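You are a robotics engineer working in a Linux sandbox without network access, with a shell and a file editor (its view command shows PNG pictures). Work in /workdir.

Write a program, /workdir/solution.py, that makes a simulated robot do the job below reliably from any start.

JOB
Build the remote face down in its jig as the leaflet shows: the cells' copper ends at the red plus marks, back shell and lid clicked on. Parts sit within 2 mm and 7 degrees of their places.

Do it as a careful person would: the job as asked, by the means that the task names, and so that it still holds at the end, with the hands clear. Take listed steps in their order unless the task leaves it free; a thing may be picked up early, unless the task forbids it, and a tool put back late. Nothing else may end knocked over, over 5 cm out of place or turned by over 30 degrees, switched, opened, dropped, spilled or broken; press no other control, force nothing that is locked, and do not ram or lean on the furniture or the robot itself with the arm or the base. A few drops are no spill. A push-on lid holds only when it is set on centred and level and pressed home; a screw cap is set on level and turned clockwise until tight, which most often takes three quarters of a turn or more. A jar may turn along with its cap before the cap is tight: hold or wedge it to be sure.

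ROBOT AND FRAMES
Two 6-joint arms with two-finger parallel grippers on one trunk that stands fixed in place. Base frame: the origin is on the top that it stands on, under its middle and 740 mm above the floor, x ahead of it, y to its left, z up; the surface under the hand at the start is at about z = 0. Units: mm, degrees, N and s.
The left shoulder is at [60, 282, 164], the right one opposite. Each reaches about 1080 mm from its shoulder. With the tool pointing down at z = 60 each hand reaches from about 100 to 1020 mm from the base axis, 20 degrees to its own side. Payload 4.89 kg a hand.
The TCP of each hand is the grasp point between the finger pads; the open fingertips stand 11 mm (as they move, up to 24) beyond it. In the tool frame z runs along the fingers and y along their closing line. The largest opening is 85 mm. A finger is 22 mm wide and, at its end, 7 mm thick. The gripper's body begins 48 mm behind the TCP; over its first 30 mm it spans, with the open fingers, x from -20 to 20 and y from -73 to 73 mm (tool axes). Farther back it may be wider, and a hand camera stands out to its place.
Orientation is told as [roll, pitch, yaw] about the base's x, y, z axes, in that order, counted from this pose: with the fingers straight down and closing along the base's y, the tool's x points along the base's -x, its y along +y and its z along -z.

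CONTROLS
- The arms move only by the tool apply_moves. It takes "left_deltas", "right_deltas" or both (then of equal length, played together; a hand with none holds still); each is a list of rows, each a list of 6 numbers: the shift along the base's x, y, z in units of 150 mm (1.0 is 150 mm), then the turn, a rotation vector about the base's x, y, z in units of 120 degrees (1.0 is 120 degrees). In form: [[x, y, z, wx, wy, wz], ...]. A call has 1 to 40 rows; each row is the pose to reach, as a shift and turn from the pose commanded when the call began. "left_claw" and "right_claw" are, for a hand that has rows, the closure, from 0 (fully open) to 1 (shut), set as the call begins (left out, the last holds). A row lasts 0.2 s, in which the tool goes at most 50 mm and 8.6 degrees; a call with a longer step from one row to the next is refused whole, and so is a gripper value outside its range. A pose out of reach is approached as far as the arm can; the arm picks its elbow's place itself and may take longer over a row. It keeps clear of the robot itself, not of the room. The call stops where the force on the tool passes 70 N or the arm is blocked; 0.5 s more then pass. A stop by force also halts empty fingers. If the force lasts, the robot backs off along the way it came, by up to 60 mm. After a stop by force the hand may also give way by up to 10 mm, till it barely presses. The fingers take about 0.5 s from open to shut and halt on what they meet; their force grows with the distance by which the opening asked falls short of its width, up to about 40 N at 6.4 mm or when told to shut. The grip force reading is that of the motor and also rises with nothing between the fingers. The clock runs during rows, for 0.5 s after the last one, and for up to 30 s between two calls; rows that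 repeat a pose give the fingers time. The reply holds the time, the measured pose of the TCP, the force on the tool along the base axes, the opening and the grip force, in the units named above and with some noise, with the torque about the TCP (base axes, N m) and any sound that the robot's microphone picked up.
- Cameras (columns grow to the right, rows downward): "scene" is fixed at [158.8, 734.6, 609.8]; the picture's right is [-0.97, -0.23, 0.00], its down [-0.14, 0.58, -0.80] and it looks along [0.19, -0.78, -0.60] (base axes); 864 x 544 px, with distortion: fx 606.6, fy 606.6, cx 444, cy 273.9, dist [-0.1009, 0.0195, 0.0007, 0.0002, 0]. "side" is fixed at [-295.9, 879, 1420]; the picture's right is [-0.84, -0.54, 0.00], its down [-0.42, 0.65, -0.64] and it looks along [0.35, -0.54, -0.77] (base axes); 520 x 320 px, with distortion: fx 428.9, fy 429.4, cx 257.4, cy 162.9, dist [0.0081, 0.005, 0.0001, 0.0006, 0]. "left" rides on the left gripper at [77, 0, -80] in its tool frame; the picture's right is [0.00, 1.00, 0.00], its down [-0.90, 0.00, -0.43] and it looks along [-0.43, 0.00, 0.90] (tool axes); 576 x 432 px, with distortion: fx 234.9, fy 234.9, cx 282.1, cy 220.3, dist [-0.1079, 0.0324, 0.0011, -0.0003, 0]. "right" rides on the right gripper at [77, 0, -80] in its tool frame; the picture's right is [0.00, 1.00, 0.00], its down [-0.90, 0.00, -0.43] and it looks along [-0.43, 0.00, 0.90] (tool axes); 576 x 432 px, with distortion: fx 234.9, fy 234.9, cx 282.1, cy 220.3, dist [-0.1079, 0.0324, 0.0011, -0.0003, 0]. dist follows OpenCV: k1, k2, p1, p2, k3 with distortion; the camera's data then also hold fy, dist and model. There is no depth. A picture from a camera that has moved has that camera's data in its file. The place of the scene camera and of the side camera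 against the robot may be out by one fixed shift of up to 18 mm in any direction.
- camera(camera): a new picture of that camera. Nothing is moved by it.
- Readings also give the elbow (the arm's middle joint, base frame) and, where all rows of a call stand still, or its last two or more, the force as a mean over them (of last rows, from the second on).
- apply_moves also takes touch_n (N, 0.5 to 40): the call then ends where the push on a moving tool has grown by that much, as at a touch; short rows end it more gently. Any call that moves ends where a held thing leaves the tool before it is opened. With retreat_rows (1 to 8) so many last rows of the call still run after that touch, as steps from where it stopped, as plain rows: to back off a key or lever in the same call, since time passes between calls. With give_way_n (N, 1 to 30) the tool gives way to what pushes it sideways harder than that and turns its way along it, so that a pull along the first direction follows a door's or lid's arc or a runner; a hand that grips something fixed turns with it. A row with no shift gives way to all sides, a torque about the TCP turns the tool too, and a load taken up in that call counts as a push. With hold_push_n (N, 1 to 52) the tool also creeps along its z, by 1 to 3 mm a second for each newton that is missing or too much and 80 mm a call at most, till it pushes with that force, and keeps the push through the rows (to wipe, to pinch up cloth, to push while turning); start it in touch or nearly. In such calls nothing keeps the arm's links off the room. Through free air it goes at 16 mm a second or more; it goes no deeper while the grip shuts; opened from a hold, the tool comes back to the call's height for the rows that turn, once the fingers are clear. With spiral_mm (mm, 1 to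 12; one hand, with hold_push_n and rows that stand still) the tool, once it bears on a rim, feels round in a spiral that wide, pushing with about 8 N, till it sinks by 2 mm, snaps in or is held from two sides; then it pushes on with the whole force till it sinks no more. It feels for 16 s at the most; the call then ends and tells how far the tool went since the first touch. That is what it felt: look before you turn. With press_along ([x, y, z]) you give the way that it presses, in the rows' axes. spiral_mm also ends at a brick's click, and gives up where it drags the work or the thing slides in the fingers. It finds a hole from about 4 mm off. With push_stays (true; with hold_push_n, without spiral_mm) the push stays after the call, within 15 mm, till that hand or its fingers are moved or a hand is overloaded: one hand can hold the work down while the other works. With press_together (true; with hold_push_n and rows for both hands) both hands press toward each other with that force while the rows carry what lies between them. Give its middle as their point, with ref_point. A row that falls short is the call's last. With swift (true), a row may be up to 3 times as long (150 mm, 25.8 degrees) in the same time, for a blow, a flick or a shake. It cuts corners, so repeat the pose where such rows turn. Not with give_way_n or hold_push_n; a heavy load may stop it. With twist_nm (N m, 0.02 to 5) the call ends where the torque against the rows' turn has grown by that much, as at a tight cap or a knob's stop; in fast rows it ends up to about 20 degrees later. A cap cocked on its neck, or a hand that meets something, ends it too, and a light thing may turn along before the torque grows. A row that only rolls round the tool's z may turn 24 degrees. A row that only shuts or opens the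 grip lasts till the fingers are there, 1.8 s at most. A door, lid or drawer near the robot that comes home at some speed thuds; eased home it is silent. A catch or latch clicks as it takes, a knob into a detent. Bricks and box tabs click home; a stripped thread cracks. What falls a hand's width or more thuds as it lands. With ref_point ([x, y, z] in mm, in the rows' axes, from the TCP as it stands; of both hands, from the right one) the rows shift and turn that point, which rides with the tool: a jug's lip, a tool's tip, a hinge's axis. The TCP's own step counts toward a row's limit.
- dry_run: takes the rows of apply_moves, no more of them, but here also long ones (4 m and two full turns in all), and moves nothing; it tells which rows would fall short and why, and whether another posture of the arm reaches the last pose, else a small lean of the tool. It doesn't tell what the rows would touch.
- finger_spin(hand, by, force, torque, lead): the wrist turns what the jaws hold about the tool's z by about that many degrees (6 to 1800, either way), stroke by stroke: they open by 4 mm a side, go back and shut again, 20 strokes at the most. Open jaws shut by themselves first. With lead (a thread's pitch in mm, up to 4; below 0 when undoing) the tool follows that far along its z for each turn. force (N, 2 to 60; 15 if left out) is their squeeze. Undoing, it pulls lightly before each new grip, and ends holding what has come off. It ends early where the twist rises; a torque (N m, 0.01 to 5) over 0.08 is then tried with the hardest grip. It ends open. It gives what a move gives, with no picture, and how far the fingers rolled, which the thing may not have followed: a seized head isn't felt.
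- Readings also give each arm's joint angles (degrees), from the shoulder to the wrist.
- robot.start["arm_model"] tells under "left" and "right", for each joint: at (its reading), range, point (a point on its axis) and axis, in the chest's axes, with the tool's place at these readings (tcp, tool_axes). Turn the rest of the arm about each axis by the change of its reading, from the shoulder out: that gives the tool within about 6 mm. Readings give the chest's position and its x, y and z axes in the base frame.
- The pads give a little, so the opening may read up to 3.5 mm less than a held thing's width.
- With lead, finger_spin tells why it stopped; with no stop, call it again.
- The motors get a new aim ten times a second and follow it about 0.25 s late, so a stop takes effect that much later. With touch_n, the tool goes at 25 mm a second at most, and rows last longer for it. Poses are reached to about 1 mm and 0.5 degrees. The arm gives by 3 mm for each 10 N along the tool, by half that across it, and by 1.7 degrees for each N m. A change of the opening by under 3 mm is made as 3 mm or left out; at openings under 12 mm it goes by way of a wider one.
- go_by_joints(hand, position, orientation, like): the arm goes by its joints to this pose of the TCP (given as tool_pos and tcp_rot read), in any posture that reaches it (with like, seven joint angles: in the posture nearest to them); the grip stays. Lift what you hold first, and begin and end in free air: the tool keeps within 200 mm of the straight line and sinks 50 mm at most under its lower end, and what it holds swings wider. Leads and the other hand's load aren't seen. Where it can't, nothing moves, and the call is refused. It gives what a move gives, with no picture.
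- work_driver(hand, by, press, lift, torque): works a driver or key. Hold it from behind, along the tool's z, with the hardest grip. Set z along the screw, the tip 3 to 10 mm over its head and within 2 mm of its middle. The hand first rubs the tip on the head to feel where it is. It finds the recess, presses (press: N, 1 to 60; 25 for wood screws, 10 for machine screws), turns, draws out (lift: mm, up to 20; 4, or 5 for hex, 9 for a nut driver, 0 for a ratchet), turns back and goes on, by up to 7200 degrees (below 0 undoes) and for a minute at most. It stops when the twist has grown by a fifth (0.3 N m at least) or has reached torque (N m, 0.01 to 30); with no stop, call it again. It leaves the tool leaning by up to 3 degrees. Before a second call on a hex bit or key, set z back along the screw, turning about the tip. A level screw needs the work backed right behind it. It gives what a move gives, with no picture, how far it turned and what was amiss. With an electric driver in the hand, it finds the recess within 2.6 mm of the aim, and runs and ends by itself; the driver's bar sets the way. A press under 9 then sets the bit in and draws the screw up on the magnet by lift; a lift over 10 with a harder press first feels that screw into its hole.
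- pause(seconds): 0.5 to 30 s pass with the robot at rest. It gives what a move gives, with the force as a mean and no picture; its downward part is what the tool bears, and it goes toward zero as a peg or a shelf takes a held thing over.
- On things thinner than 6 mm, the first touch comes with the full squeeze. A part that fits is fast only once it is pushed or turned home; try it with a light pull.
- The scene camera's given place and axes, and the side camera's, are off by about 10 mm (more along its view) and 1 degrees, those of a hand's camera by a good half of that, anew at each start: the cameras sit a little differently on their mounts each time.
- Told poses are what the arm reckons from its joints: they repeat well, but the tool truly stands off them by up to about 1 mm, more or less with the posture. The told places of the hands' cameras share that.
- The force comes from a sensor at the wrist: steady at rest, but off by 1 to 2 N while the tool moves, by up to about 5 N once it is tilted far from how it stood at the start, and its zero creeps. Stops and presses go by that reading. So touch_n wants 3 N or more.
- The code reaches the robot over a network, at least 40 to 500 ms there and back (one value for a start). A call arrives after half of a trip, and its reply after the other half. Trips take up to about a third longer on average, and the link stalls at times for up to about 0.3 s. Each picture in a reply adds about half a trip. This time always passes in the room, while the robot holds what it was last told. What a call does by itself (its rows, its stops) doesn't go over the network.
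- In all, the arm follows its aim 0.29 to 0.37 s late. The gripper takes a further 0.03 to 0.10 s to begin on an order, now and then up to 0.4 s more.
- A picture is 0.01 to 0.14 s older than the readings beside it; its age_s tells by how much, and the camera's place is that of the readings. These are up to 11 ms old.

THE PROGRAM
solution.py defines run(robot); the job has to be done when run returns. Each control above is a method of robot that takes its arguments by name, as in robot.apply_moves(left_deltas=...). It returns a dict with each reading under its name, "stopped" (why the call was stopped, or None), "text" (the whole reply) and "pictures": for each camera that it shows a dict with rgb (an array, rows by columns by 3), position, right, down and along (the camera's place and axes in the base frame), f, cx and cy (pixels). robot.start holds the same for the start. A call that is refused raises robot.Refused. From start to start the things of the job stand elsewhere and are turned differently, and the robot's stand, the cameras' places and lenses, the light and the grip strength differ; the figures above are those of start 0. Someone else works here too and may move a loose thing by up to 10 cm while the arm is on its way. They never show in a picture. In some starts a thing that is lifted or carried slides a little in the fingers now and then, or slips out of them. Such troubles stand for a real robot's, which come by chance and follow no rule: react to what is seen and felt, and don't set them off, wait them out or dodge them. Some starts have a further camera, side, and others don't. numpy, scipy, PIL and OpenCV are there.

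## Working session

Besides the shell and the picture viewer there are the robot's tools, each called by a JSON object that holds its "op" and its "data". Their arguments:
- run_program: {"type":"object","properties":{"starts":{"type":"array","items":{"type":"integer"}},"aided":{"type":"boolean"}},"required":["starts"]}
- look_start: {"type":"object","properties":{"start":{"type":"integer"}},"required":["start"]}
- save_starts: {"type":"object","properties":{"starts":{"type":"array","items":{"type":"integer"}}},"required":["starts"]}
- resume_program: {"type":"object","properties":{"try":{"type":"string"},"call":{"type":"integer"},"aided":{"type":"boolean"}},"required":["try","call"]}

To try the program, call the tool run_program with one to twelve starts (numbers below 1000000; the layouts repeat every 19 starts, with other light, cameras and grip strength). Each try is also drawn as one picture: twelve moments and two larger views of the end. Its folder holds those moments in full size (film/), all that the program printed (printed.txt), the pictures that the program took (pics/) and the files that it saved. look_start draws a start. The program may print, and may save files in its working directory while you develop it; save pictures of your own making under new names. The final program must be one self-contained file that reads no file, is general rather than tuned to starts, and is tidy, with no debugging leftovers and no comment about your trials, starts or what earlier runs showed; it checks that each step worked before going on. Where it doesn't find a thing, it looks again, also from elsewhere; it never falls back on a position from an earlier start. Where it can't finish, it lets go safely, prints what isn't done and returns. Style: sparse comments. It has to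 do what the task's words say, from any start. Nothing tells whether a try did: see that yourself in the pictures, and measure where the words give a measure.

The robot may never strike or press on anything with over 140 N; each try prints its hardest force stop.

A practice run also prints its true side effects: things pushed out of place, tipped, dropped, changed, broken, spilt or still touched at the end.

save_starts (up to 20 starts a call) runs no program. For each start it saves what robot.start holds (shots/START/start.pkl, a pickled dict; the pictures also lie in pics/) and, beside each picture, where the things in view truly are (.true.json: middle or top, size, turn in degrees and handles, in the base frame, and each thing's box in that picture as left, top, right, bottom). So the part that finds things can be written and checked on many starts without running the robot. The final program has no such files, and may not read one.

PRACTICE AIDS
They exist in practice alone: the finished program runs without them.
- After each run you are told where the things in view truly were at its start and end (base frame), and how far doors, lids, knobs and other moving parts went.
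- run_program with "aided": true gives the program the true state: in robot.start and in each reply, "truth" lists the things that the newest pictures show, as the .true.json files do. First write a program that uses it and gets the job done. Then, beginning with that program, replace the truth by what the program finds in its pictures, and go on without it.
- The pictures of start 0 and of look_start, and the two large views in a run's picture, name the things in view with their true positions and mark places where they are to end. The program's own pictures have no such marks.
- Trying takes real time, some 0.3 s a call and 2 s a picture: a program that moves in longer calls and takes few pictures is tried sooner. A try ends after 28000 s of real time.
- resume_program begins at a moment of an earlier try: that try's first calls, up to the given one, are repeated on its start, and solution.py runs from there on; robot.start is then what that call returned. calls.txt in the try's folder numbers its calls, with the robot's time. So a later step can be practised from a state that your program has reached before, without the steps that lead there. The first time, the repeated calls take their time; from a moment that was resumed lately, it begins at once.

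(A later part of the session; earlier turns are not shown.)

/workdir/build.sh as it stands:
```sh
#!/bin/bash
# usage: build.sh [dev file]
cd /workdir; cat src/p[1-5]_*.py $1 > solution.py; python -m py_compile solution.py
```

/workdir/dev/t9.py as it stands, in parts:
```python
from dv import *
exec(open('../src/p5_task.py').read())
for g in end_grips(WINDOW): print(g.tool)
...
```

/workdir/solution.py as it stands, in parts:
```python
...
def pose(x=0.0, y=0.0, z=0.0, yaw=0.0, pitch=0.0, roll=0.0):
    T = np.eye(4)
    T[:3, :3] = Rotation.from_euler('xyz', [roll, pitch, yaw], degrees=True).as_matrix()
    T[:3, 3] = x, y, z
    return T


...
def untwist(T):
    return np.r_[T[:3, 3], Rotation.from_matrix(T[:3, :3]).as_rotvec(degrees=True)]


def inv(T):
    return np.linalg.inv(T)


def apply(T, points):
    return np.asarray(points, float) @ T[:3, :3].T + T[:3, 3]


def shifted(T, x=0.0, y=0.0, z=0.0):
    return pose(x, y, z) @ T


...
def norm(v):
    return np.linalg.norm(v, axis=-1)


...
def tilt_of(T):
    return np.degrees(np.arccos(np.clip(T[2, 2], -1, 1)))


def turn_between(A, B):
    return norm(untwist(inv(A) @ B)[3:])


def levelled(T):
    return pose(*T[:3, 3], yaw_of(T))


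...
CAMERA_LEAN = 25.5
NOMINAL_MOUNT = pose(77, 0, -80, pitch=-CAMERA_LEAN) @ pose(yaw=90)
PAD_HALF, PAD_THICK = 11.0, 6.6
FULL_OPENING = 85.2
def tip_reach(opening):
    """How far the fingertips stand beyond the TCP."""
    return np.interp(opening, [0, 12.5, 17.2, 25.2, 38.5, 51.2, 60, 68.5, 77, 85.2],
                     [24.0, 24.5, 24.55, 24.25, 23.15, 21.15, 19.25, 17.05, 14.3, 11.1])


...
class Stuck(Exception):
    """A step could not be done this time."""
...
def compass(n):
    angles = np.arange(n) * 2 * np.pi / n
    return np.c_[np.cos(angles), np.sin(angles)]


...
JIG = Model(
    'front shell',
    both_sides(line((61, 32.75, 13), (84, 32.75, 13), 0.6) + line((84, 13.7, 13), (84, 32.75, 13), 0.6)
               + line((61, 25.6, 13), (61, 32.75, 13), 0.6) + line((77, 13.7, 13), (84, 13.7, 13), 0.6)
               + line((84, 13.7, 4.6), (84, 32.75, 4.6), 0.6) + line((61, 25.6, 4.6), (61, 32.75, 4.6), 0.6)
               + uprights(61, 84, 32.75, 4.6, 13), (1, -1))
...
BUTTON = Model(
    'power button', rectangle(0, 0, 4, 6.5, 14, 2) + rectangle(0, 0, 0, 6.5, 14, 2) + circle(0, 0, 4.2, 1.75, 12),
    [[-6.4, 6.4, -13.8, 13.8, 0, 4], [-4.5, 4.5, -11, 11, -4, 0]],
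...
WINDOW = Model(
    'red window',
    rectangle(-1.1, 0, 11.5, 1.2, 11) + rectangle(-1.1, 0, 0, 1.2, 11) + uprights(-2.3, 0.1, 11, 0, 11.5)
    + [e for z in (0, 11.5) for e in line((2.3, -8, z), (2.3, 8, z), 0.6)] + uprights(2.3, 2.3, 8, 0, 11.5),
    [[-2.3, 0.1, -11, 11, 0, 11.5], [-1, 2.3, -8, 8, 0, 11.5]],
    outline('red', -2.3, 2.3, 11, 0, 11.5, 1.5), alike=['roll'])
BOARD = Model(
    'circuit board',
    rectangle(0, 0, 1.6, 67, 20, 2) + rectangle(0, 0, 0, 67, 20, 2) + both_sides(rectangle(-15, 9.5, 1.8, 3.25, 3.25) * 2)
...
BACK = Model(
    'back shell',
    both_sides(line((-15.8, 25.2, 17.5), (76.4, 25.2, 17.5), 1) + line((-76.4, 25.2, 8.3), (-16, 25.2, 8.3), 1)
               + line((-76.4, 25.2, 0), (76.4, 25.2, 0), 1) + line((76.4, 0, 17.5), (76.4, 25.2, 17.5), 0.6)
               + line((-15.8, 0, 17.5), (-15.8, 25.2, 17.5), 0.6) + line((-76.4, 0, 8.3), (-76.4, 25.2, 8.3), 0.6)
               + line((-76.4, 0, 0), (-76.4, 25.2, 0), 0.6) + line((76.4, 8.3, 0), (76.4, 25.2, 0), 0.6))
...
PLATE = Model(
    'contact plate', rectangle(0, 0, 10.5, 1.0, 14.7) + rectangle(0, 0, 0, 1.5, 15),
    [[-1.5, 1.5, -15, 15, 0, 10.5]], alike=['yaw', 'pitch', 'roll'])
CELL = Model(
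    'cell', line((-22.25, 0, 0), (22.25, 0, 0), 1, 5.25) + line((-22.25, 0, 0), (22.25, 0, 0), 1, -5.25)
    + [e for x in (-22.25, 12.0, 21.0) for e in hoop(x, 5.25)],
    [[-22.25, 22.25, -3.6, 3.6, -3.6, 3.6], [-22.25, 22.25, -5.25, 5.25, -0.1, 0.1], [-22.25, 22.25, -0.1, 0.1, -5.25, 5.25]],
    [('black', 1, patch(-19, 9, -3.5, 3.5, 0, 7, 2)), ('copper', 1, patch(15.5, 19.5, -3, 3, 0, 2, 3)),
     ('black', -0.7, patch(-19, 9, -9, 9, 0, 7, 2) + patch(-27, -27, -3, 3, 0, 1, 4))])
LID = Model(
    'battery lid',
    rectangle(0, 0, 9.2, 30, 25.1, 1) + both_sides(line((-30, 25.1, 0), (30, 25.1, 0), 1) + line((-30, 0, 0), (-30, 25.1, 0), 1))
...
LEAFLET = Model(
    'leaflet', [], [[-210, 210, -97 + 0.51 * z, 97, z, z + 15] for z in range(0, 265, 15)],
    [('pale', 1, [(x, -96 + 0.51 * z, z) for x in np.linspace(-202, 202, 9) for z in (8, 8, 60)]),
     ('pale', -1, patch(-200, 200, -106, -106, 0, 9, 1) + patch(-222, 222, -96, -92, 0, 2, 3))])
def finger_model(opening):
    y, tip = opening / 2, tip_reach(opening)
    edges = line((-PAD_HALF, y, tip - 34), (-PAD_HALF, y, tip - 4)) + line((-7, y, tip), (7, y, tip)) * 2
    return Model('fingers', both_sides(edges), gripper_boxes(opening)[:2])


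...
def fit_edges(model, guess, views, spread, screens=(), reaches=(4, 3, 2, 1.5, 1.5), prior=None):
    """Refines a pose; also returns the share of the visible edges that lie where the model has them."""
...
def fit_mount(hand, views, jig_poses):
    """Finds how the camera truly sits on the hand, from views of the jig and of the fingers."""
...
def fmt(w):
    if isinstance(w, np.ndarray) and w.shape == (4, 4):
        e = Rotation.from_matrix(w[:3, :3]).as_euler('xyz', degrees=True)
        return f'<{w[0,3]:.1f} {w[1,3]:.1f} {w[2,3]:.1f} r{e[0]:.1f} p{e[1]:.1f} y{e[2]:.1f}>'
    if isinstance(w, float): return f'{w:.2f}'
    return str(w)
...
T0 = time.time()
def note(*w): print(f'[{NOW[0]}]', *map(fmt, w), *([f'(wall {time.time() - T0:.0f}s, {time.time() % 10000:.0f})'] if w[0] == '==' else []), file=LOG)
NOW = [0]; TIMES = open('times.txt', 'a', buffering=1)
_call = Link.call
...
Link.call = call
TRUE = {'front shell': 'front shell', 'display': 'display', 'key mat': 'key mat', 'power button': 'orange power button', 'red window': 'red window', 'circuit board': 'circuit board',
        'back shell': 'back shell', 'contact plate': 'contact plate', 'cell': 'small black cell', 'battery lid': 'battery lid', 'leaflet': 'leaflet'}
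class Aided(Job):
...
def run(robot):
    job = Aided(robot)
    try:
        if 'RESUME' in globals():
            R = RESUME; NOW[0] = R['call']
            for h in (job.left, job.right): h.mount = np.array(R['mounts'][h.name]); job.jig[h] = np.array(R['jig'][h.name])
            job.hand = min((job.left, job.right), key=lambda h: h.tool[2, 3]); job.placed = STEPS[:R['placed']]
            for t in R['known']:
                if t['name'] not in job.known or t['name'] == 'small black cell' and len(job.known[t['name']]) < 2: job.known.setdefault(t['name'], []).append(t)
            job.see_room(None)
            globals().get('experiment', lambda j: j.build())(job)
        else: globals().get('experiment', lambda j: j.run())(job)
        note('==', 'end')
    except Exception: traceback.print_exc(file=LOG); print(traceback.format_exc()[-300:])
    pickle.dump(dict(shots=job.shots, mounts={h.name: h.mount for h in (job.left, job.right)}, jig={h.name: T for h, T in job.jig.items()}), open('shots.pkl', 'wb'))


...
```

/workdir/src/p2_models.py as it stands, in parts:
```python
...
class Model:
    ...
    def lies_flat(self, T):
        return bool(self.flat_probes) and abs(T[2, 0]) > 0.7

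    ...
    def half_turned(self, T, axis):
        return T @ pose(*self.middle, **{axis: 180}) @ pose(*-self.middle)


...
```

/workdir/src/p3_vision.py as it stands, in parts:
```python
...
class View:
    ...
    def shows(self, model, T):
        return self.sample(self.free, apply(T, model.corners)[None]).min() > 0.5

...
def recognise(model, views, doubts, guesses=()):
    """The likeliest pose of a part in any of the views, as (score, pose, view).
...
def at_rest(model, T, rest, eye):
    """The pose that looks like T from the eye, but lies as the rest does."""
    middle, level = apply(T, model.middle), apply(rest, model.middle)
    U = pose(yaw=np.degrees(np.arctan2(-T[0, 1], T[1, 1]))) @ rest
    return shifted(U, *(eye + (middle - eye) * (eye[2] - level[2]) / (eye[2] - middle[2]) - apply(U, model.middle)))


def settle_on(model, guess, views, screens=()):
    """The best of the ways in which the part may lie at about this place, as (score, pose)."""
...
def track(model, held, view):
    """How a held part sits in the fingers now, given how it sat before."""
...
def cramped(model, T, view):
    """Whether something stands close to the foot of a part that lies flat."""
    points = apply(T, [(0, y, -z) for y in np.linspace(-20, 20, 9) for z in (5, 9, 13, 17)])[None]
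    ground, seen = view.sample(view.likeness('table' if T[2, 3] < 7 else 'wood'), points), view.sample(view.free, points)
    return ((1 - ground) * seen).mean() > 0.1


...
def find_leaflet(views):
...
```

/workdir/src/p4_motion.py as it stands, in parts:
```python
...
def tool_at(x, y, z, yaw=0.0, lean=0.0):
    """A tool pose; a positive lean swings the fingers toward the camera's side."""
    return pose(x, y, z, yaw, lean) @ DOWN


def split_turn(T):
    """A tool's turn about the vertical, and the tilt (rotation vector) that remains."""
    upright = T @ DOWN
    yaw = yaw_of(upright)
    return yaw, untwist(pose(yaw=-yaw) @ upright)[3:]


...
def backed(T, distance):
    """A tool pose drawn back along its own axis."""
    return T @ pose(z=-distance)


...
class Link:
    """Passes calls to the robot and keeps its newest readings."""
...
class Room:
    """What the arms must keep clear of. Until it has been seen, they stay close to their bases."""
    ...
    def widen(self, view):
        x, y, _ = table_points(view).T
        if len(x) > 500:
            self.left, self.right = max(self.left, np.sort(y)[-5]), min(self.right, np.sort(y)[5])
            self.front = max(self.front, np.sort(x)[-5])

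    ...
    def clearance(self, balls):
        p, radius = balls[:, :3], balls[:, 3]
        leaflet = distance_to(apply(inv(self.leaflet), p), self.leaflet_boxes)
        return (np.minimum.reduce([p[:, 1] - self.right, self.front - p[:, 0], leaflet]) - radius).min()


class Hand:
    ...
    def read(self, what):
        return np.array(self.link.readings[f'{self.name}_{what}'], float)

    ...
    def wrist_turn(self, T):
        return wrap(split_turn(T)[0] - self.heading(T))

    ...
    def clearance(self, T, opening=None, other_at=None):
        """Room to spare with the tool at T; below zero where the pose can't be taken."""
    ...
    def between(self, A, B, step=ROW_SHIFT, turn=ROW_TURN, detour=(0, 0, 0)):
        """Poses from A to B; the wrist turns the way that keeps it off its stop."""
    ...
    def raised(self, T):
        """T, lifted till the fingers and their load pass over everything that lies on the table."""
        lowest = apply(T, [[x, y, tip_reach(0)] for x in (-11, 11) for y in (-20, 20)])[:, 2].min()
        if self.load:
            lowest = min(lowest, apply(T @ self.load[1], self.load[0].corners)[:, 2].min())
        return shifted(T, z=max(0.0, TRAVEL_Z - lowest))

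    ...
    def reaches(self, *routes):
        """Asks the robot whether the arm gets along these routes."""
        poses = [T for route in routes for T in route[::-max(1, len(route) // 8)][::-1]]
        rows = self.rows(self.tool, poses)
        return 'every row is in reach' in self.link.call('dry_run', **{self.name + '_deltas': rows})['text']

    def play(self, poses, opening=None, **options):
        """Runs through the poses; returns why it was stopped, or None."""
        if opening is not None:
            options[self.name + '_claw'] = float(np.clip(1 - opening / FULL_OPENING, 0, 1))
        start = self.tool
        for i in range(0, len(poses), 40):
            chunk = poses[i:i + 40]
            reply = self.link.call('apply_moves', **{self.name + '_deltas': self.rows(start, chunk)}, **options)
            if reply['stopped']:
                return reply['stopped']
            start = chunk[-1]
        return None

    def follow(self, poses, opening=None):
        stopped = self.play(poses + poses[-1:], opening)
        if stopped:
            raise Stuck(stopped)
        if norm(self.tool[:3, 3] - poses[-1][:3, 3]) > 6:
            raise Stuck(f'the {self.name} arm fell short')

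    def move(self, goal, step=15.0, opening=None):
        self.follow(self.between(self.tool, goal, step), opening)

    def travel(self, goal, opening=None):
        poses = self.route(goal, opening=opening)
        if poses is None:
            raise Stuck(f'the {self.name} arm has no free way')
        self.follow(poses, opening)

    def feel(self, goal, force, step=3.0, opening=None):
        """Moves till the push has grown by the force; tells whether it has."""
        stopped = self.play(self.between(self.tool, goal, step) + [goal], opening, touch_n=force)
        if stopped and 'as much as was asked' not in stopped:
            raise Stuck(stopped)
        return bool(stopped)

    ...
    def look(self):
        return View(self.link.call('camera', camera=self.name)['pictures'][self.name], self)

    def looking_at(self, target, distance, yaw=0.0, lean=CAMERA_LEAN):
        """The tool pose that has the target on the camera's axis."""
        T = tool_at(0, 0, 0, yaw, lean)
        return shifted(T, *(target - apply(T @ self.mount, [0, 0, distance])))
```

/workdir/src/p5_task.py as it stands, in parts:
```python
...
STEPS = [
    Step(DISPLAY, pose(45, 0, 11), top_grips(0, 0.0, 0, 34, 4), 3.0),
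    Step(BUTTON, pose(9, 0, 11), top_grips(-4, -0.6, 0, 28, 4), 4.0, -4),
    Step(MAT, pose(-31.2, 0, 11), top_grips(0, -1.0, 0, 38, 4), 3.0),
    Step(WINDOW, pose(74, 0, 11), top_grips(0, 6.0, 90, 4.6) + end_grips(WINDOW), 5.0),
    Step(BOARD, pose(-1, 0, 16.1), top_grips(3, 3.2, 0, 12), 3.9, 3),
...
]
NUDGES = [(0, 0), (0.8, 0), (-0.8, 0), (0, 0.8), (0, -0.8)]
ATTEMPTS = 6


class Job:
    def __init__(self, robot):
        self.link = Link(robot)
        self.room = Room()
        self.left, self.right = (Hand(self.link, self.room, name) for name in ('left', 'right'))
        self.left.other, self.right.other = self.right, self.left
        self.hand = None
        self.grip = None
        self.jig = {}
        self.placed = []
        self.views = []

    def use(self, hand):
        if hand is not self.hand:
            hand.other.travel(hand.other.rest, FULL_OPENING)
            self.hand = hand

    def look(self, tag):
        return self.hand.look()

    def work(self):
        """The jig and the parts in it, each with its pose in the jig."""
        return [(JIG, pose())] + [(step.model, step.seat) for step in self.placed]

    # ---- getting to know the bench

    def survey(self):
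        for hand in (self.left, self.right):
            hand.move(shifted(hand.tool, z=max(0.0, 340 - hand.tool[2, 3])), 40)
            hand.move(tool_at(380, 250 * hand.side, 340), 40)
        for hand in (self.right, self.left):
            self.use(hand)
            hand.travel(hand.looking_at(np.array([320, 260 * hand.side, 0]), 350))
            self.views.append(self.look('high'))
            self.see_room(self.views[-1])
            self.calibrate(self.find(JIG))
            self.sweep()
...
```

```bash
cd /workdir && cp src/p5_task.py tmp/p5_old.py && python - <<'E'
s=open('src/p5_task.py').read()
head=s[:s.index("NUDGES = ")]
body='''NUDGES = [(0, 0), (0.8, 0), (-0.8, 0), (0, 0.8), (0, -0.8)]
ATTEMPTS = 8
RECOGNISED = 1.1
SEATED = 0.9

# Where the camera is held over the bench, on the hand's own side: x, y, height and yaw.
OVERVIEWS = [(320, 260, 350, 0), (320, 120, 330, 0), (320, 200, 300, -60)]
SWEEP = [(330, y, 230, -90) for y in (0, 150, 300, 440)] + [(330, 400, 350, -90)]
CLOSE_SWEEP = [(x, y, 190, yaw) for x, yaw in ((230, -45), (370, -125), (530, -90)) for y in range(-40, 600, 125)]


class Job:
    def __init__(self, robot):
        self.link = Link(robot)
        self.room = Room()
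        self.left, self.right = (Hand(self.link, self.room, name) for name in ('left', 'right'))
        self.left.other, self.right.other = self.right, self.left
        self.hand = None
        self.grip = None
        self.jig = {}
        self.places = {}
        self.misses = []
        self.placed = []

    def use(self, hand):
        if hand is not self.hand:
            hand.other.travel(hand.other.rest, FULL_OPENING)
            self.hand = hand

    def look(self, tag):
        return self.hand.look()

    def work(self):
        """The jig and the parts in it, each with its pose in the jig."""
        return [(JIG, pose())] + [(step.model, step.seat) for step in self.placed]

    def screens(self):
        return [(model, self.jig[self.hand] @ at) for model, at in self.work()]

    # ---- getting to know the bench

    def survey(self):
        for hand in (self.left, self.right):
            hand.move(shifted(hand.tool, z=max(0.0, 340 - hand.tool[2, 3])), 40)
            hand.move(tool_at(380, 250 * hand.side, 340), 40)
        views = []
        for hand in (self.right, self.left):
            self.use(hand)
            self.calibrate()
            views += self.sweep(SWEEP)
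        self.room.leaflet, self.room.leaflet_boxes = find_leaflet(views), LEAFLET.boxes
        note('room', self.room.leaflet, self.room.left, self.room.right, self.room.front)
        for step in sorted(STEPS, key=lambda step: (step.model in (WINDOW, PLATE), -np.prod(step.model.high - step.model.low))):
            self.spot(step, views)

    def sweep(self, lookouts):
        hand, views = self.hand, []
        for x, y, height, yaw in lookouts:
            goal = hand.looking_at(np.array([x, y * hand.side, 0]), height, yaw * hand.side)
            route = hand.route(goal, opening=FULL_OPENING)
            if route and hand.reaches(route):
                hand.follow(route, FULL_OPENING)
                views.append(self.look('low'))
                if height > 300:
                    self.room.widen(views[-1])
        return views

    def calibrate(self):
        """Finds the jig, and from three views of it how the camera sits on the hand."""
        hand = self.hand
        for lookout in OVERVIEWS:
            score, jig = max(map(find_jig, self.sweep([lookout])), key=first, default=(0, None))
            note('overview', score, jig)
            if score < RECOGNISED:
                continue
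            views = []
            for yaw, lean, distance in ((0, CAMERA_LEAN, 175), (70 * hand.side, 0, 165), (-70 * hand.side, 0, 165)):
                hand.travel(hand.looking_at(jig[:3, 3] * [1, 1, 0], distance, yaw, lean))
                views.append(self.look('calib'))
            scores, poses = zip(*map(find_jig, views))
            note('close', np.array(scores), *poses)
            if min(scores) > RECOGNISED and max(turn_between(T, poses[0]) for T in poses) < 10:
                self.jig[hand], quality = fit_mount(hand, views, poses)
                note('calib', hand.name, self.jig[hand], quality, untwist(inv(NOMINAL_MOUNT) @ hand.mount))
                if quality > 0.4:
                    return
                hand.mount = NOMINAL_MOUNT
        raise Stuck('the jig was not found')

    # ---- finding a part

    def doubts(self, step):
        return ([(model, T, 2.0 if model is step.model else 0.2) for model, T in self.screens()]
                + [(other.model, T, 2.0 if other.model is step.model else 0.8) for other, T in self.places.items() if other is not step]
                + [(step.model, T, 0.25) for T in self.misses])

    def spot(self, step, views):
        """Looks for the part in these views and notes its place."""
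        score, T, view = recognise(step.model, views, self.doubts(step))
        note('spot', step.model.name, score, T)
        if score > RECOGNISED - 0.1:
            others = [other for other in views if other is not view and other.shows(step.model, T)]
            self.places[step] = settle_on(step.model, T, [view] + others[:2])[1]
            note('at', self.places[step], len(others))
        return step in self.places

    def find(self, step, near=None):
        """Looks round the place where the part was, and then all over the bench."""
        if near is not None:
            x, y = near[:2, 3]
            if y * self.hand.side < -150:
                self.use(self.hand.other)
            x, y = np.clip(x, 300, 400), min(y * self.hand.side, 480)
            if self.spot(step, self.sweep([(x, y - 100, 230, -90), (x, y, 230, -90)])):
                return
        for lookouts in (SWEEP, CLOSE_SWEEP):
            for hand in (self.hand, self.hand.other):
                self.use(hand)
                if self.spot(step, self.sweep(lookouts)):
                    return
        raise Stuck('it is nowhere to be seen')

    def locate(self, step, views):
        """Updates the part's place from close views; returns those views that show it there."""
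        model, before = step.model, self.places.pop(step)
        score, T, _ = recognise(model, views[-1:], self.doubts(step), [before])
        note('seen', score, T)
        if score < RECOGNISED - 0.3:
            self.misses.append(before)
            self.find(step, before)
            return []
        score, T = settle_on(model, T, views[-1:], self.screens())
        if len(views) > 1:
            joint, U = max((settle_on(model, guess, views[:-3:-1], self.screens()) for guess in (T, before)), key=first)
            note('joint', joint, score)
            T, views = (U, views) if joint > max(score - 0.25, RECOGNISED) else (T, views[-1:])
        if model.lies_flat(T):
            ways = (T, model.half_turned(T, 'roll'))
            T = min(ways, key=lambda U: turn_between(U, before) - 360 * cramped(model, U, views[0]))
        self.places[step] = T
        note('part', T, len(views))
        return views

    # ---- taking a part

    def meeting_pose(self, hand):
        return tool_at(360, 20 * hand.side, 150, -90 * hand.side, -45)

    def choose(self, step, T):
        """Picks a hand and a grip; returns the grip and the part's pose, renamed if it is alike both ways round."""
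        options = []
        for hand, grip, same in itertools.product((self.left, self.right), step.grips, step.model.symmetries):
            U = T @ same
            take, seat = U @ grip.tool, self.jig[hand] @ step.seat
            if take[2, 2] > -0.6:
                continue
            put = self.meeting_pose(hand) if grip.on_table else seat @ grip.tool
            room = min(hand.clearance(shifted(V, z=z), grip.width + 14, hand.other.rest) for V in (take, put) for z in (0, 40))
            cost = (grip.cost + 200 * (hand is not self.hand) + 20 * max(0, 15 - room) + 2 * turn_between(U, seat)
                    + abs(hand.wrist_turn(take)) + abs(hand.wrist_turn(put)))
            if room > 0:
                options.append((cost, len(options), hand, grip, U, take, put))
        for _, _, hand, grip, U, take, put in sorted(options)[:8]:
            self.use(hand)
            routes = [hand.route(take, opening=grip.width + 14), hand.route(put, take, opening=grip.width)]
            if all(routes) and hand.reaches(*routes):
                return grip, U
        raise Stuck('no hand reaches it')

    def examine(self, step):
        """Looks at the part from two sides and ends with the open fingers over it."""
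        model, views = step.model, []
        if step not in self.places:
            self.find(step)
        for _ in range(7):
            grip, T = self.choose(step, self.places[step])
            hand, take = self.hand, T @ grip.tool
            views = [view for view in views if view.hand is hand]
            if views:
                height = max(9, 34 - apply(T, model.corners)[:, 2].max())
                hand.travel(shifted(take, z=self.headroom(model, T, grip) + height), grip.width + 16)
            else:
                asides = [hand.raised(tool_at(*take[:3, 3], split_turn(take)[0] + turn)) for turn in (70, -70, 40, -40)]
                hand.travel(next((U for U in asides if hand.clearance(U, FULL_OPENING) > 3), hand.raised(take)), FULL_OPENING)
            views = self.locate(step, views + [self.look('hover' if views else 'aside')])
            if len(views) > 1:
                U = min((self.places[step] @ same for same in model.symmetries), key=lambda U: turn_between(U, T))
                if norm(U[:3, 3] - T[:3, 3]) < 5 and turn_between(U, T) < 12:
                    return grip, U, views[0]
        raise Stuck('it does not stay in one place')

    @staticmethod
    def headroom(model, T, grip):
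        """How far the fingertips are under the part's top when they hold it."""
        tips = apply(T @ grip.tool, [[x, y * grip.width / 2, tip_reach(grip.width)] for x in (-11, 11) for y in (-1, 1)])
        return apply(T, model.corners)[:, 2].max() - tips[:, 2].min()

    def pick(self, model, T, grip):
        hand = self.hand
        if tilt_of(T) < 3 or model is CELL and abs(T[2, 0]) < 0.1:
            T = levelled(T)
        if grip.on_table:
            T = at_rest(model, T, pose(z=T[2, 3] + model.middle[2] * T[2, 2], pitch=-90 * np.sign(T[2, 0])), T[:3, 3] + [0, 0, 1e4])
        take = shifted(T @ grip.tool, z=-2 * grip.on_table)
        hand.travel(backed(take, self.headroom(model, T, grip) + 6), grip.width + 12, low=True)
        if hand.feel(take, 5, opening=grip.width + 6):
            note('touched on the way down', hand.tool[2, 3] - take[2, 3])
        self.close_on(model, T, grip)

    def pull_clear(self, step, T):
        """Draws a lying part away from what stands at its foot."""
        hand, model = self.hand, step.model
        turned = model.half_turned(T, 'roll')
        grip, U = self.choose(step, turned)
        self.pick(model, U, grip)
        hand.move(shifted(hand.tool, *30 * T[:2, 2], 2), 5)
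        hand.feel(shifted(hand.tool, z=-2.5), 4)
        self.release()
        self.places[step] = shifted(T, *30 * T[:2, 2])

    def close_on(self, model, T, grip):
        hand = self.hand
        hand.grip(max(0.0, grip.width - grip.squeeze))
        note('grip', untwist(inv(T @ grip.tool) @ hand.tool), hand.opening, hand.read('finger_force'), hand.read('ft_force'))
        self.grip = grip
        if not self.holding():
            raise Stuck('the fingers did not get it')
        hand.load = model, inv(hand.tool) @ T

    def release(self):
        hand = self.hand
        hand.grip(self.grip.width + 3.5)
        hand.load = None
        hand.move(shifted(hand.tool, z=12), 5)

    def holding(self):
        return abs(self.hand.opening - self.grip.width) < 1.6

    def watch_load(self, view):
        model, held = self.hand.load
        if not self.holding():
            raise Stuck('it slipped out of the fingers')
        now, quality = track(model, held, view)
        self.hand.load = model, now
        note('held', untwist(now @ inv(held)), quality, self.hand.opening)

    def hand_over(self, step):
        """The other hand takes the part by its top."""
        giver, taker, model = self.hand, self.hand.other, step.model
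        giver.travel(self.meeting_pose(giver))
        self.watch_load(self.look('offered'))
        giver_tool = self.jig[taker] @ inv(self.jig[giver]) @ giver.tool
        T = giver_tool @ giver.load[1]
        grip = max((g for g in step.grips if not g.cost and not g.on_table), key=lambda g: -(T @ g.tool)[0, 0])
        self.hand, views = taker, []
        taker.travel(backed(T @ grip.tool, 110), grip.width + 16)
        for distance, roll in ((40, 45), (16, 0)):
            taker.move(backed(T @ grip.tool, distance) @ pose(yaw=roll * taker.side))
            views.append(self.look('taking'))
        T, quality = fit_edges(model, T, views, [1.5, 1.5, 1.5, 2, 2, 2], [(finger_model(giver.opening), giver_tool)])
        note('offered', untwist(inv(giver_tool @ giver.load[1]) @ T), quality)
        taker.move(backed(T @ grip.tool, 9))
        if taker.feel(T @ grip.tool, 5, opening=grip.width + 6):
            note('touched', untwist(inv(T @ grip.tool) @ taker.tool))
        self.close_on(model, T, grip)
        giver.grip(giver.opening + 8)
        giver.load = None
        taker.move(backed(taker.tool, 40), 8)
        giver.move(backed(giver.tool, 80))
        giver.travel(giver.rest, FULL_OPENING)
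        self.watch_load(self.look('lifted'))

    # ---- putting it in

    def see_jig(self, view):
        hand = self.hand
        model, at = next((item for item in self.work() if item[0] is BACK), (JIG, pose()))
        screens = [screen for screen in self.screens() if screen[0] is not model] + [(hand.load[0], hand.tool @ hand.load[1])]
        T, quality = fit_edges(model, self.jig[hand] @ at, [view], [0.7, 0.7, 0.3, 0.1, 0.1, 0.3], screens)
        note('jig', untwist(inv(self.jig[hand]) @ T @ inv(at)), quality)
        return T @ inv(at)

    def obstruction(self, tool, width):
        """How far a tool pose, told in the jig's frame, has to be raised for the fingers to clear the work."""
        soles = [(x, side * (width / 2 + y), tip_reach(width) - rise) for side in (1, -1)
                 for half, thick, rise in ((PAD_HALF, PAD_THICK, 0), (8, 13.5, 4.5))
                 for x in np.linspace(-half, half, 12) for y in np.arange(0.5, thick + 2, 1.0)]
        height = 0.0
        for model, at in self.work():
            p, b = apply(inv(at) @ tool, soles)[:, None], model.boxes
            over = ((p[..., :2] > b[:, [0, 2]] - 0.4) & (p[..., :2] < b[:, [1, 3]] + 0.4)).all(2)
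            height = max(height, (over * (b[:, 5] - p[..., 2])).max())
        return height

    def put(self, step):
        hand = self.hand

        def tool(jig, height, x=0.0, y=0.0):
            return jig @ shifted(step.seat, x, y, height) @ inv(hand.load[1])
        hand.travel(tool(self.jig[hand], max(step.entry, self.obstruction(tool(pose(), 0), self.grip.width)) + 7))
        view = self.look('over')
        self.watch_load(view)
        jig = self.see_jig(view)
        let_go = self.obstruction(tool(pose(), 0), self.grip.width)
        for x, y in NUDGES:
            hand.move(tool(jig, max(step.entry, let_go) + 2.5, x, y))
            touched = hand.feel(tool(jig, let_go - 0.7 * (let_go == 0), x, y), 10, 1.5)
            height = (inv(jig @ step.seat) @ hand.tool @ hand.load[1])[2, 3]
            note('down', touched, let_go, untwist(inv(jig @ step.seat) @ hand.tool @ hand.load[1]), hand.read('ft_force'))
            if not touched or height < max(let_go + 1.5, step.entry - 2):
                self.release()
                self.places[step] = jig @ step.seat
                return
        if step.model is WINDOW:
            hand.load = WINDOW, WINDOW.half_turned(hand.load[1], 'yaw')
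        raise Stuck('it does not go in')

    def fingertips(self, step, T, height):
        """The pose of the shut fingers over the part's top."""
        return tool_at(*apply(T, [step.press_x, 0, step.model.high[2]]) + [0, 0, tip_reach(0) + height], split_turn(self.hand.tool)[0])

    def press(self, step, force):
        """Presses on the part; tells how far it then stands proud of its seat."""
        hand, seat = self.hand, self.jig[self.hand] @ step.seat
        hand.move(self.fingertips(step, seat, 7), opening=0)
        touched = hand.feel(self.fingertips(step, seat, -2 - 0.4 * force), force, 2)
        note('press', force, touched, hand.tool[2, 3] - self.fingertips(step, seat, 0)[2, 3], hand.read('ft_force'))
        return hand.tool[2, 3] - self.fingertips(step, seat, 0)[2, 3] if touched else -np.inf

    def shove(self, step, T):
        """Drags the part onto its seat with a light push of the fingertips, and joggles it there."""
        hand, seat = self.hand, self.jig[self.hand] @ step.seat
        hand.move(self.fingertips(step, T, 7), opening=0)
        hand.feel(self.fingertips(step, T, -3), 4, 2)
        start = hand.tool
        goal = levelled(seat) @ inv(levelled(T)) @ start
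        goal[2, 3] = start[2, 3]
        joggle = [shifted(goal, *1.2 * way) for way in compass(8)]
        hand.play(hand.between(start, goal, 1.5, 3) + joggle + [goal], hold_push_n=3)
        note('shoved', untwist(inv(goal) @ hand.tool))

    def finish(self, step):
        """Presses the part home, and checks by touch and by sight that it sits as it should."""
        hand, seat = self.hand, self.jig[self.hand] @ step.seat
        hand.move(self.fingertips(step, seat, 13), opening=0)
        height = self.press(step, 8)
        if step.clicks and -2 < height < 2.5:
            for force in (20, 30, 40):
                height = self.press(step, force)
        hand.move(self.fingertips(step, seat, 13))
        hand.move(hand.raised(hand.tool), opening=FULL_OPENING)
        T, quality = fit_edges(step.model, seat, [self.look('pressed')], [1, 1, 0.5, 1, 1, 2], self.screens())
        note('pressed', untwist(inv(seat) @ T), quality)
        if not -2 < height < SEATED or quality < 0.3:
            raise Stuck('it does not sit in its place')

    def back_off(self, step):
        """Brings the hands clear after a mishap."""
        for hand in (self.hand, self.hand.other):
            if hand.load and (hand is not self.hand or self.holding()):
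                continue
            if hand.load:
                T = hand.tool @ hand.load[1]
                self.places[step] = shifted(T, z=step.model.rests[-1][2, 3] - T[2, 3])
                hand.load = None
            if hand is self.hand:
                hand.grip(min(FULL_OPENING, hand.opening + 4))
        self.hand.play(self.hand.between(self.hand.tool, self.hand.raised(self.hand.tool), 8))

    def attempt(self, step):
        """One go at a step; tells whether the part is in."""
        model = step.model
        if not self.hand.load:
            grip, T, view = self.examine(step)
            off = inv(self.jig[self.hand] @ step.seat) @ T
            if norm(off[:2, 3]) < 25 and self.obstruction(step.seat @ off @ grip.tool, grip.width) > 2:
                self.shove(step, T)
                self.finish(step)
                return True
            if grip.on_table and cramped(model, T, view):
                self.pull_clear(step, T)
                return False
            self.pick(model, T, grip)
            self.hand.move(self.hand.raised(self.hand.tool), 8)
            self.watch_load(self.look('lifted'))
        if self.grip.on_table:
            self.hand_over(step)
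        self.put(step)
        self.finish(step)
        return True

    def assemble(self, step):
        self.misses = []
        for _ in range(ATTEMPTS):
            try:
                if self.attempt(step):
                    return
            except Stuck as trouble:
                print(f'{step.model.name}: {trouble}')
                note('TROUBLE', trouble)
                self.back_off(step)
                self.look('trouble')
        raise Stuck('it could not be put in')

    def build(self):
        for step in STEPS[len(self.placed):]:
            note('==', step.model.name)
            self.assemble(step)
            self.placed.append(step)
            del self.places[step]
        self.hand.travel(self.hand.rest)

    def run(self):
        self.survey()
        self.build()


def run(robot):
    Job(robot).run()
'''
open('src/p5_task.py','w').write(head+body)
p='src/p4_motion.py'; s=open(p).read()
old=s[s.index("    def travel("):s.index("    def feel(")]
new='''    def travel(self, goal, opening=None):
        start = self.tool
        near = norm(goal[:2, 3] - start[:2, 3]) < 8 and turn_between(goal, start) < 15
        poses = self.between(start, goal, 15) if near else self.route(goal, opening=opening)
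        if poses is None:
            raise Stuck(f'the {self.name} arm has no free way')
        self.follow(poses, opening)

'''
open(p,'w').write(s.replace(old,new))
p='src/p5_task.py'; s=open(p).read()
open(p,'w').write(s.replace(", grip.width + 12, low=True)",", grip.width + 12)"))
E
cat > dev/aid.py <<'E'


# ======== DEV ========
import pickle, traceback, time, warnings
warnings.simplefilter('ignore')
np.set_printoptions(precision=2, suppress=True, linewidth=170)
LOG = open('log.txt', 'a', buffering=1)
def fmt(w):
    if isinstance(w, np.ndarray) and w.shape == (4, 4):
        e = Rotation.from_matrix(w[:3, :3]).as_euler('xyz', degrees=True)
        return f'<{w[0,3]:.1f} {w[1,3]:.1f} {w[2,3]:.1f} r{e[0]:.1f} p{e[1]:.1f} y{e[2]:.1f}>'
    if isinstance(w, (float, np.floating)): return f'{w:.2f}'
    return str(w)
T0 = time.time(); JOB = [None]
def note(*w):
    print(f'[{NOW[0]}]', *map(fmt, w), *([f'(wall {time.time() - T0:.0f}s, robot {JOB[0].link.readings["time"]:.0f}s)'] if w[0] == '==' else []), file=LOG)
    if w[0] == '==': JOB[0].dump()
NOW = [0]; TIMES = open('times.txt', 'a', buffering=1)
_call = Link.call
def call(self, control, **a):
    t = time.time(); t0 = self.readings['time']
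    try: r = _call(self, control, **a)
    finally: NOW[0] += 1
    print(NOW[0], control, 'touch_n' in a, round(self.readings['time'] - t0, 1), round(time.time() - t, 1), file=TIMES)
    if r.get('stopped') and 'as much as was asked' not in r['stopped']: note('STOP', r['stopped'][:150])
    for k in r:
        if k not in self.robot.start and k not in ('stopped', 'text', 'pictures', 'truth') and control == 'apply_moves' and not any(w in k for w in ('allow a turn', 'mean force', 'stopped in')): note('KEY', k, r[k])
    for l in r.get('text', '').splitlines():
        if l.split(':')[0] not in r and not l.startswith('stopped') and control == 'apply_moves' or 'click' in l or 'thud' in l: note('TEXT', l[:300])
    if control == 'dry_run' and 'every row' not in r['text']: note('DRY', r['text'][:200])
    return r
Link.call = call
TRUE = {'display': 'display', 'key mat': 'key mat', 'power button': 'orange power button', 'red window': 'red window', 'circuit board': 'circuit board',
        'back shell': 'back shell', 'contact plate': 'contact plate', 'cell': 'small black cell', 'battery lid': 'battery lid'}
class Logged(Job):
    def __init__(s, robot):
        super().__init__(robot); s.shots = []; s.states = []; JOB[0] = s
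    def state(s):
        return dict(call=NOW[0], placed=len(s.placed), hand=s.hand and s.hand.name, mounts={h.name: h.mount.tolist() for h in (s.left, s.right)}, jig={h.name: T.tolist() for h, T in s.jig.items()},
                    room=[float(s.room.left), float(s.room.right), float(s.room.front), s.room.leaflet.tolist()], places={STEPS.index(k): T.tolist() for k, T in s.places.items()})
    def dump(s):
        s.states.append(s.state())
        pickle.dump(s.states, open('states.pkl', 'wb'))
    def look(s, tag):
        v = s.hand.look(); tr = s.link.readings.get('truth', [])
        s.shots.append(dict(picture=v.picture, name=s.hand.name, tool=v.tool, opening=v.opening, tag=tag, truth=tr, call=NOW[0], step=len(s.placed),
                            load=s.hand.load and s.hand.load[1], places={STEPS.index(k): T for k, T in s.places.items()}))
        if tag not in ('low', 'calib') and len(s.placed) < 10 and tr:
            m = STEPS[len(s.placed)].model; c = [t for t in tr if t['name'] == TRUE[m.name]]
            t = min(c, key=lambda t: norm(np.array(t['centre']) - v.tool[:3, 3])) if c else None
            note('  true', tag, *((t['centre'], t['yaw'], t['tilt']) if t else ()))
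        return v
def run(robot):
    job = Logged(robot)
    try:
        if 'RESUME' in globals():
            R = RESUME; NOW[0] = R['call']
            for h in (job.left, job.right): h.mount = np.array(R['mounts'][h.name]); job.jig[h] = np.array(R['jig'][h.name])
            job.hand = getattr(job, R['hand']); job.placed = STEPS[:R['placed']]
            job.room.left, job.room.right, job.room.front = R['room'][:3]; job.room.leaflet = np.array(R['room'][3]); job.room.leaflet_boxes = LEAFLET.boxes
            job.places = {STEPS[k]: np.array(T) for k, T in R['places'].items()}
            globals().get('experiment', lambda j: j.build())(job)
        else: globals().get('experiment', lambda j: j.run())(job)
        note('==', 'end')
    except Exception: traceback.print_exc(file=LOG); print(traceback.format_exc()[-300:])
    pickle.dump(dict(shots=job.shots, mounts={h.name: h.mount for h in (job.left, job.right)}, jig={h.name: T for h, T in job.jig.items()}, state=job.state()), open('shots.pkl', 'wb'))
E
cat > dev/res.py <<'E'
"""res.py RUN PLACED >> solution.py : resume at the beginning of that step; prints the call on stderr"""
import sys,pickle
S=[s for s in pickle.load(open(f'/workdir/runs/{sys.argv[1]}/states.pkl','rb')) if s['placed']==int(sys.argv[2])][0]
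print('RESUME =',S); print('call',S['call'],file=sys.stderr)
E
./build.sh dev/aid.py; python -m pyflakes solution.py 2>/dev/null | head; head -20 runs/013_start12/calls.txt
```

```text
1 1.2 s apply_moves
2 3.0 s apply_moves
3 4.2 s apply_moves
4 5.7 s apply_moves
5 9.3 s apply_moves
6 11.1 s apply_moves
7 11.2 s camera
8 13.9 s apply_moves
9 14.0 s camera
10 17.4 s apply_moves
11 17.6 s camera
12 22.6 s apply_moves
13 22.7 s camera
14 25.9 s apply_moves
15 26.0 s camera
16 28.1 s apply_moves
17 28.1 s camera
18 30.2 s apply_moves
19 30.3 s camera
20 34.8 s apply_moves
```

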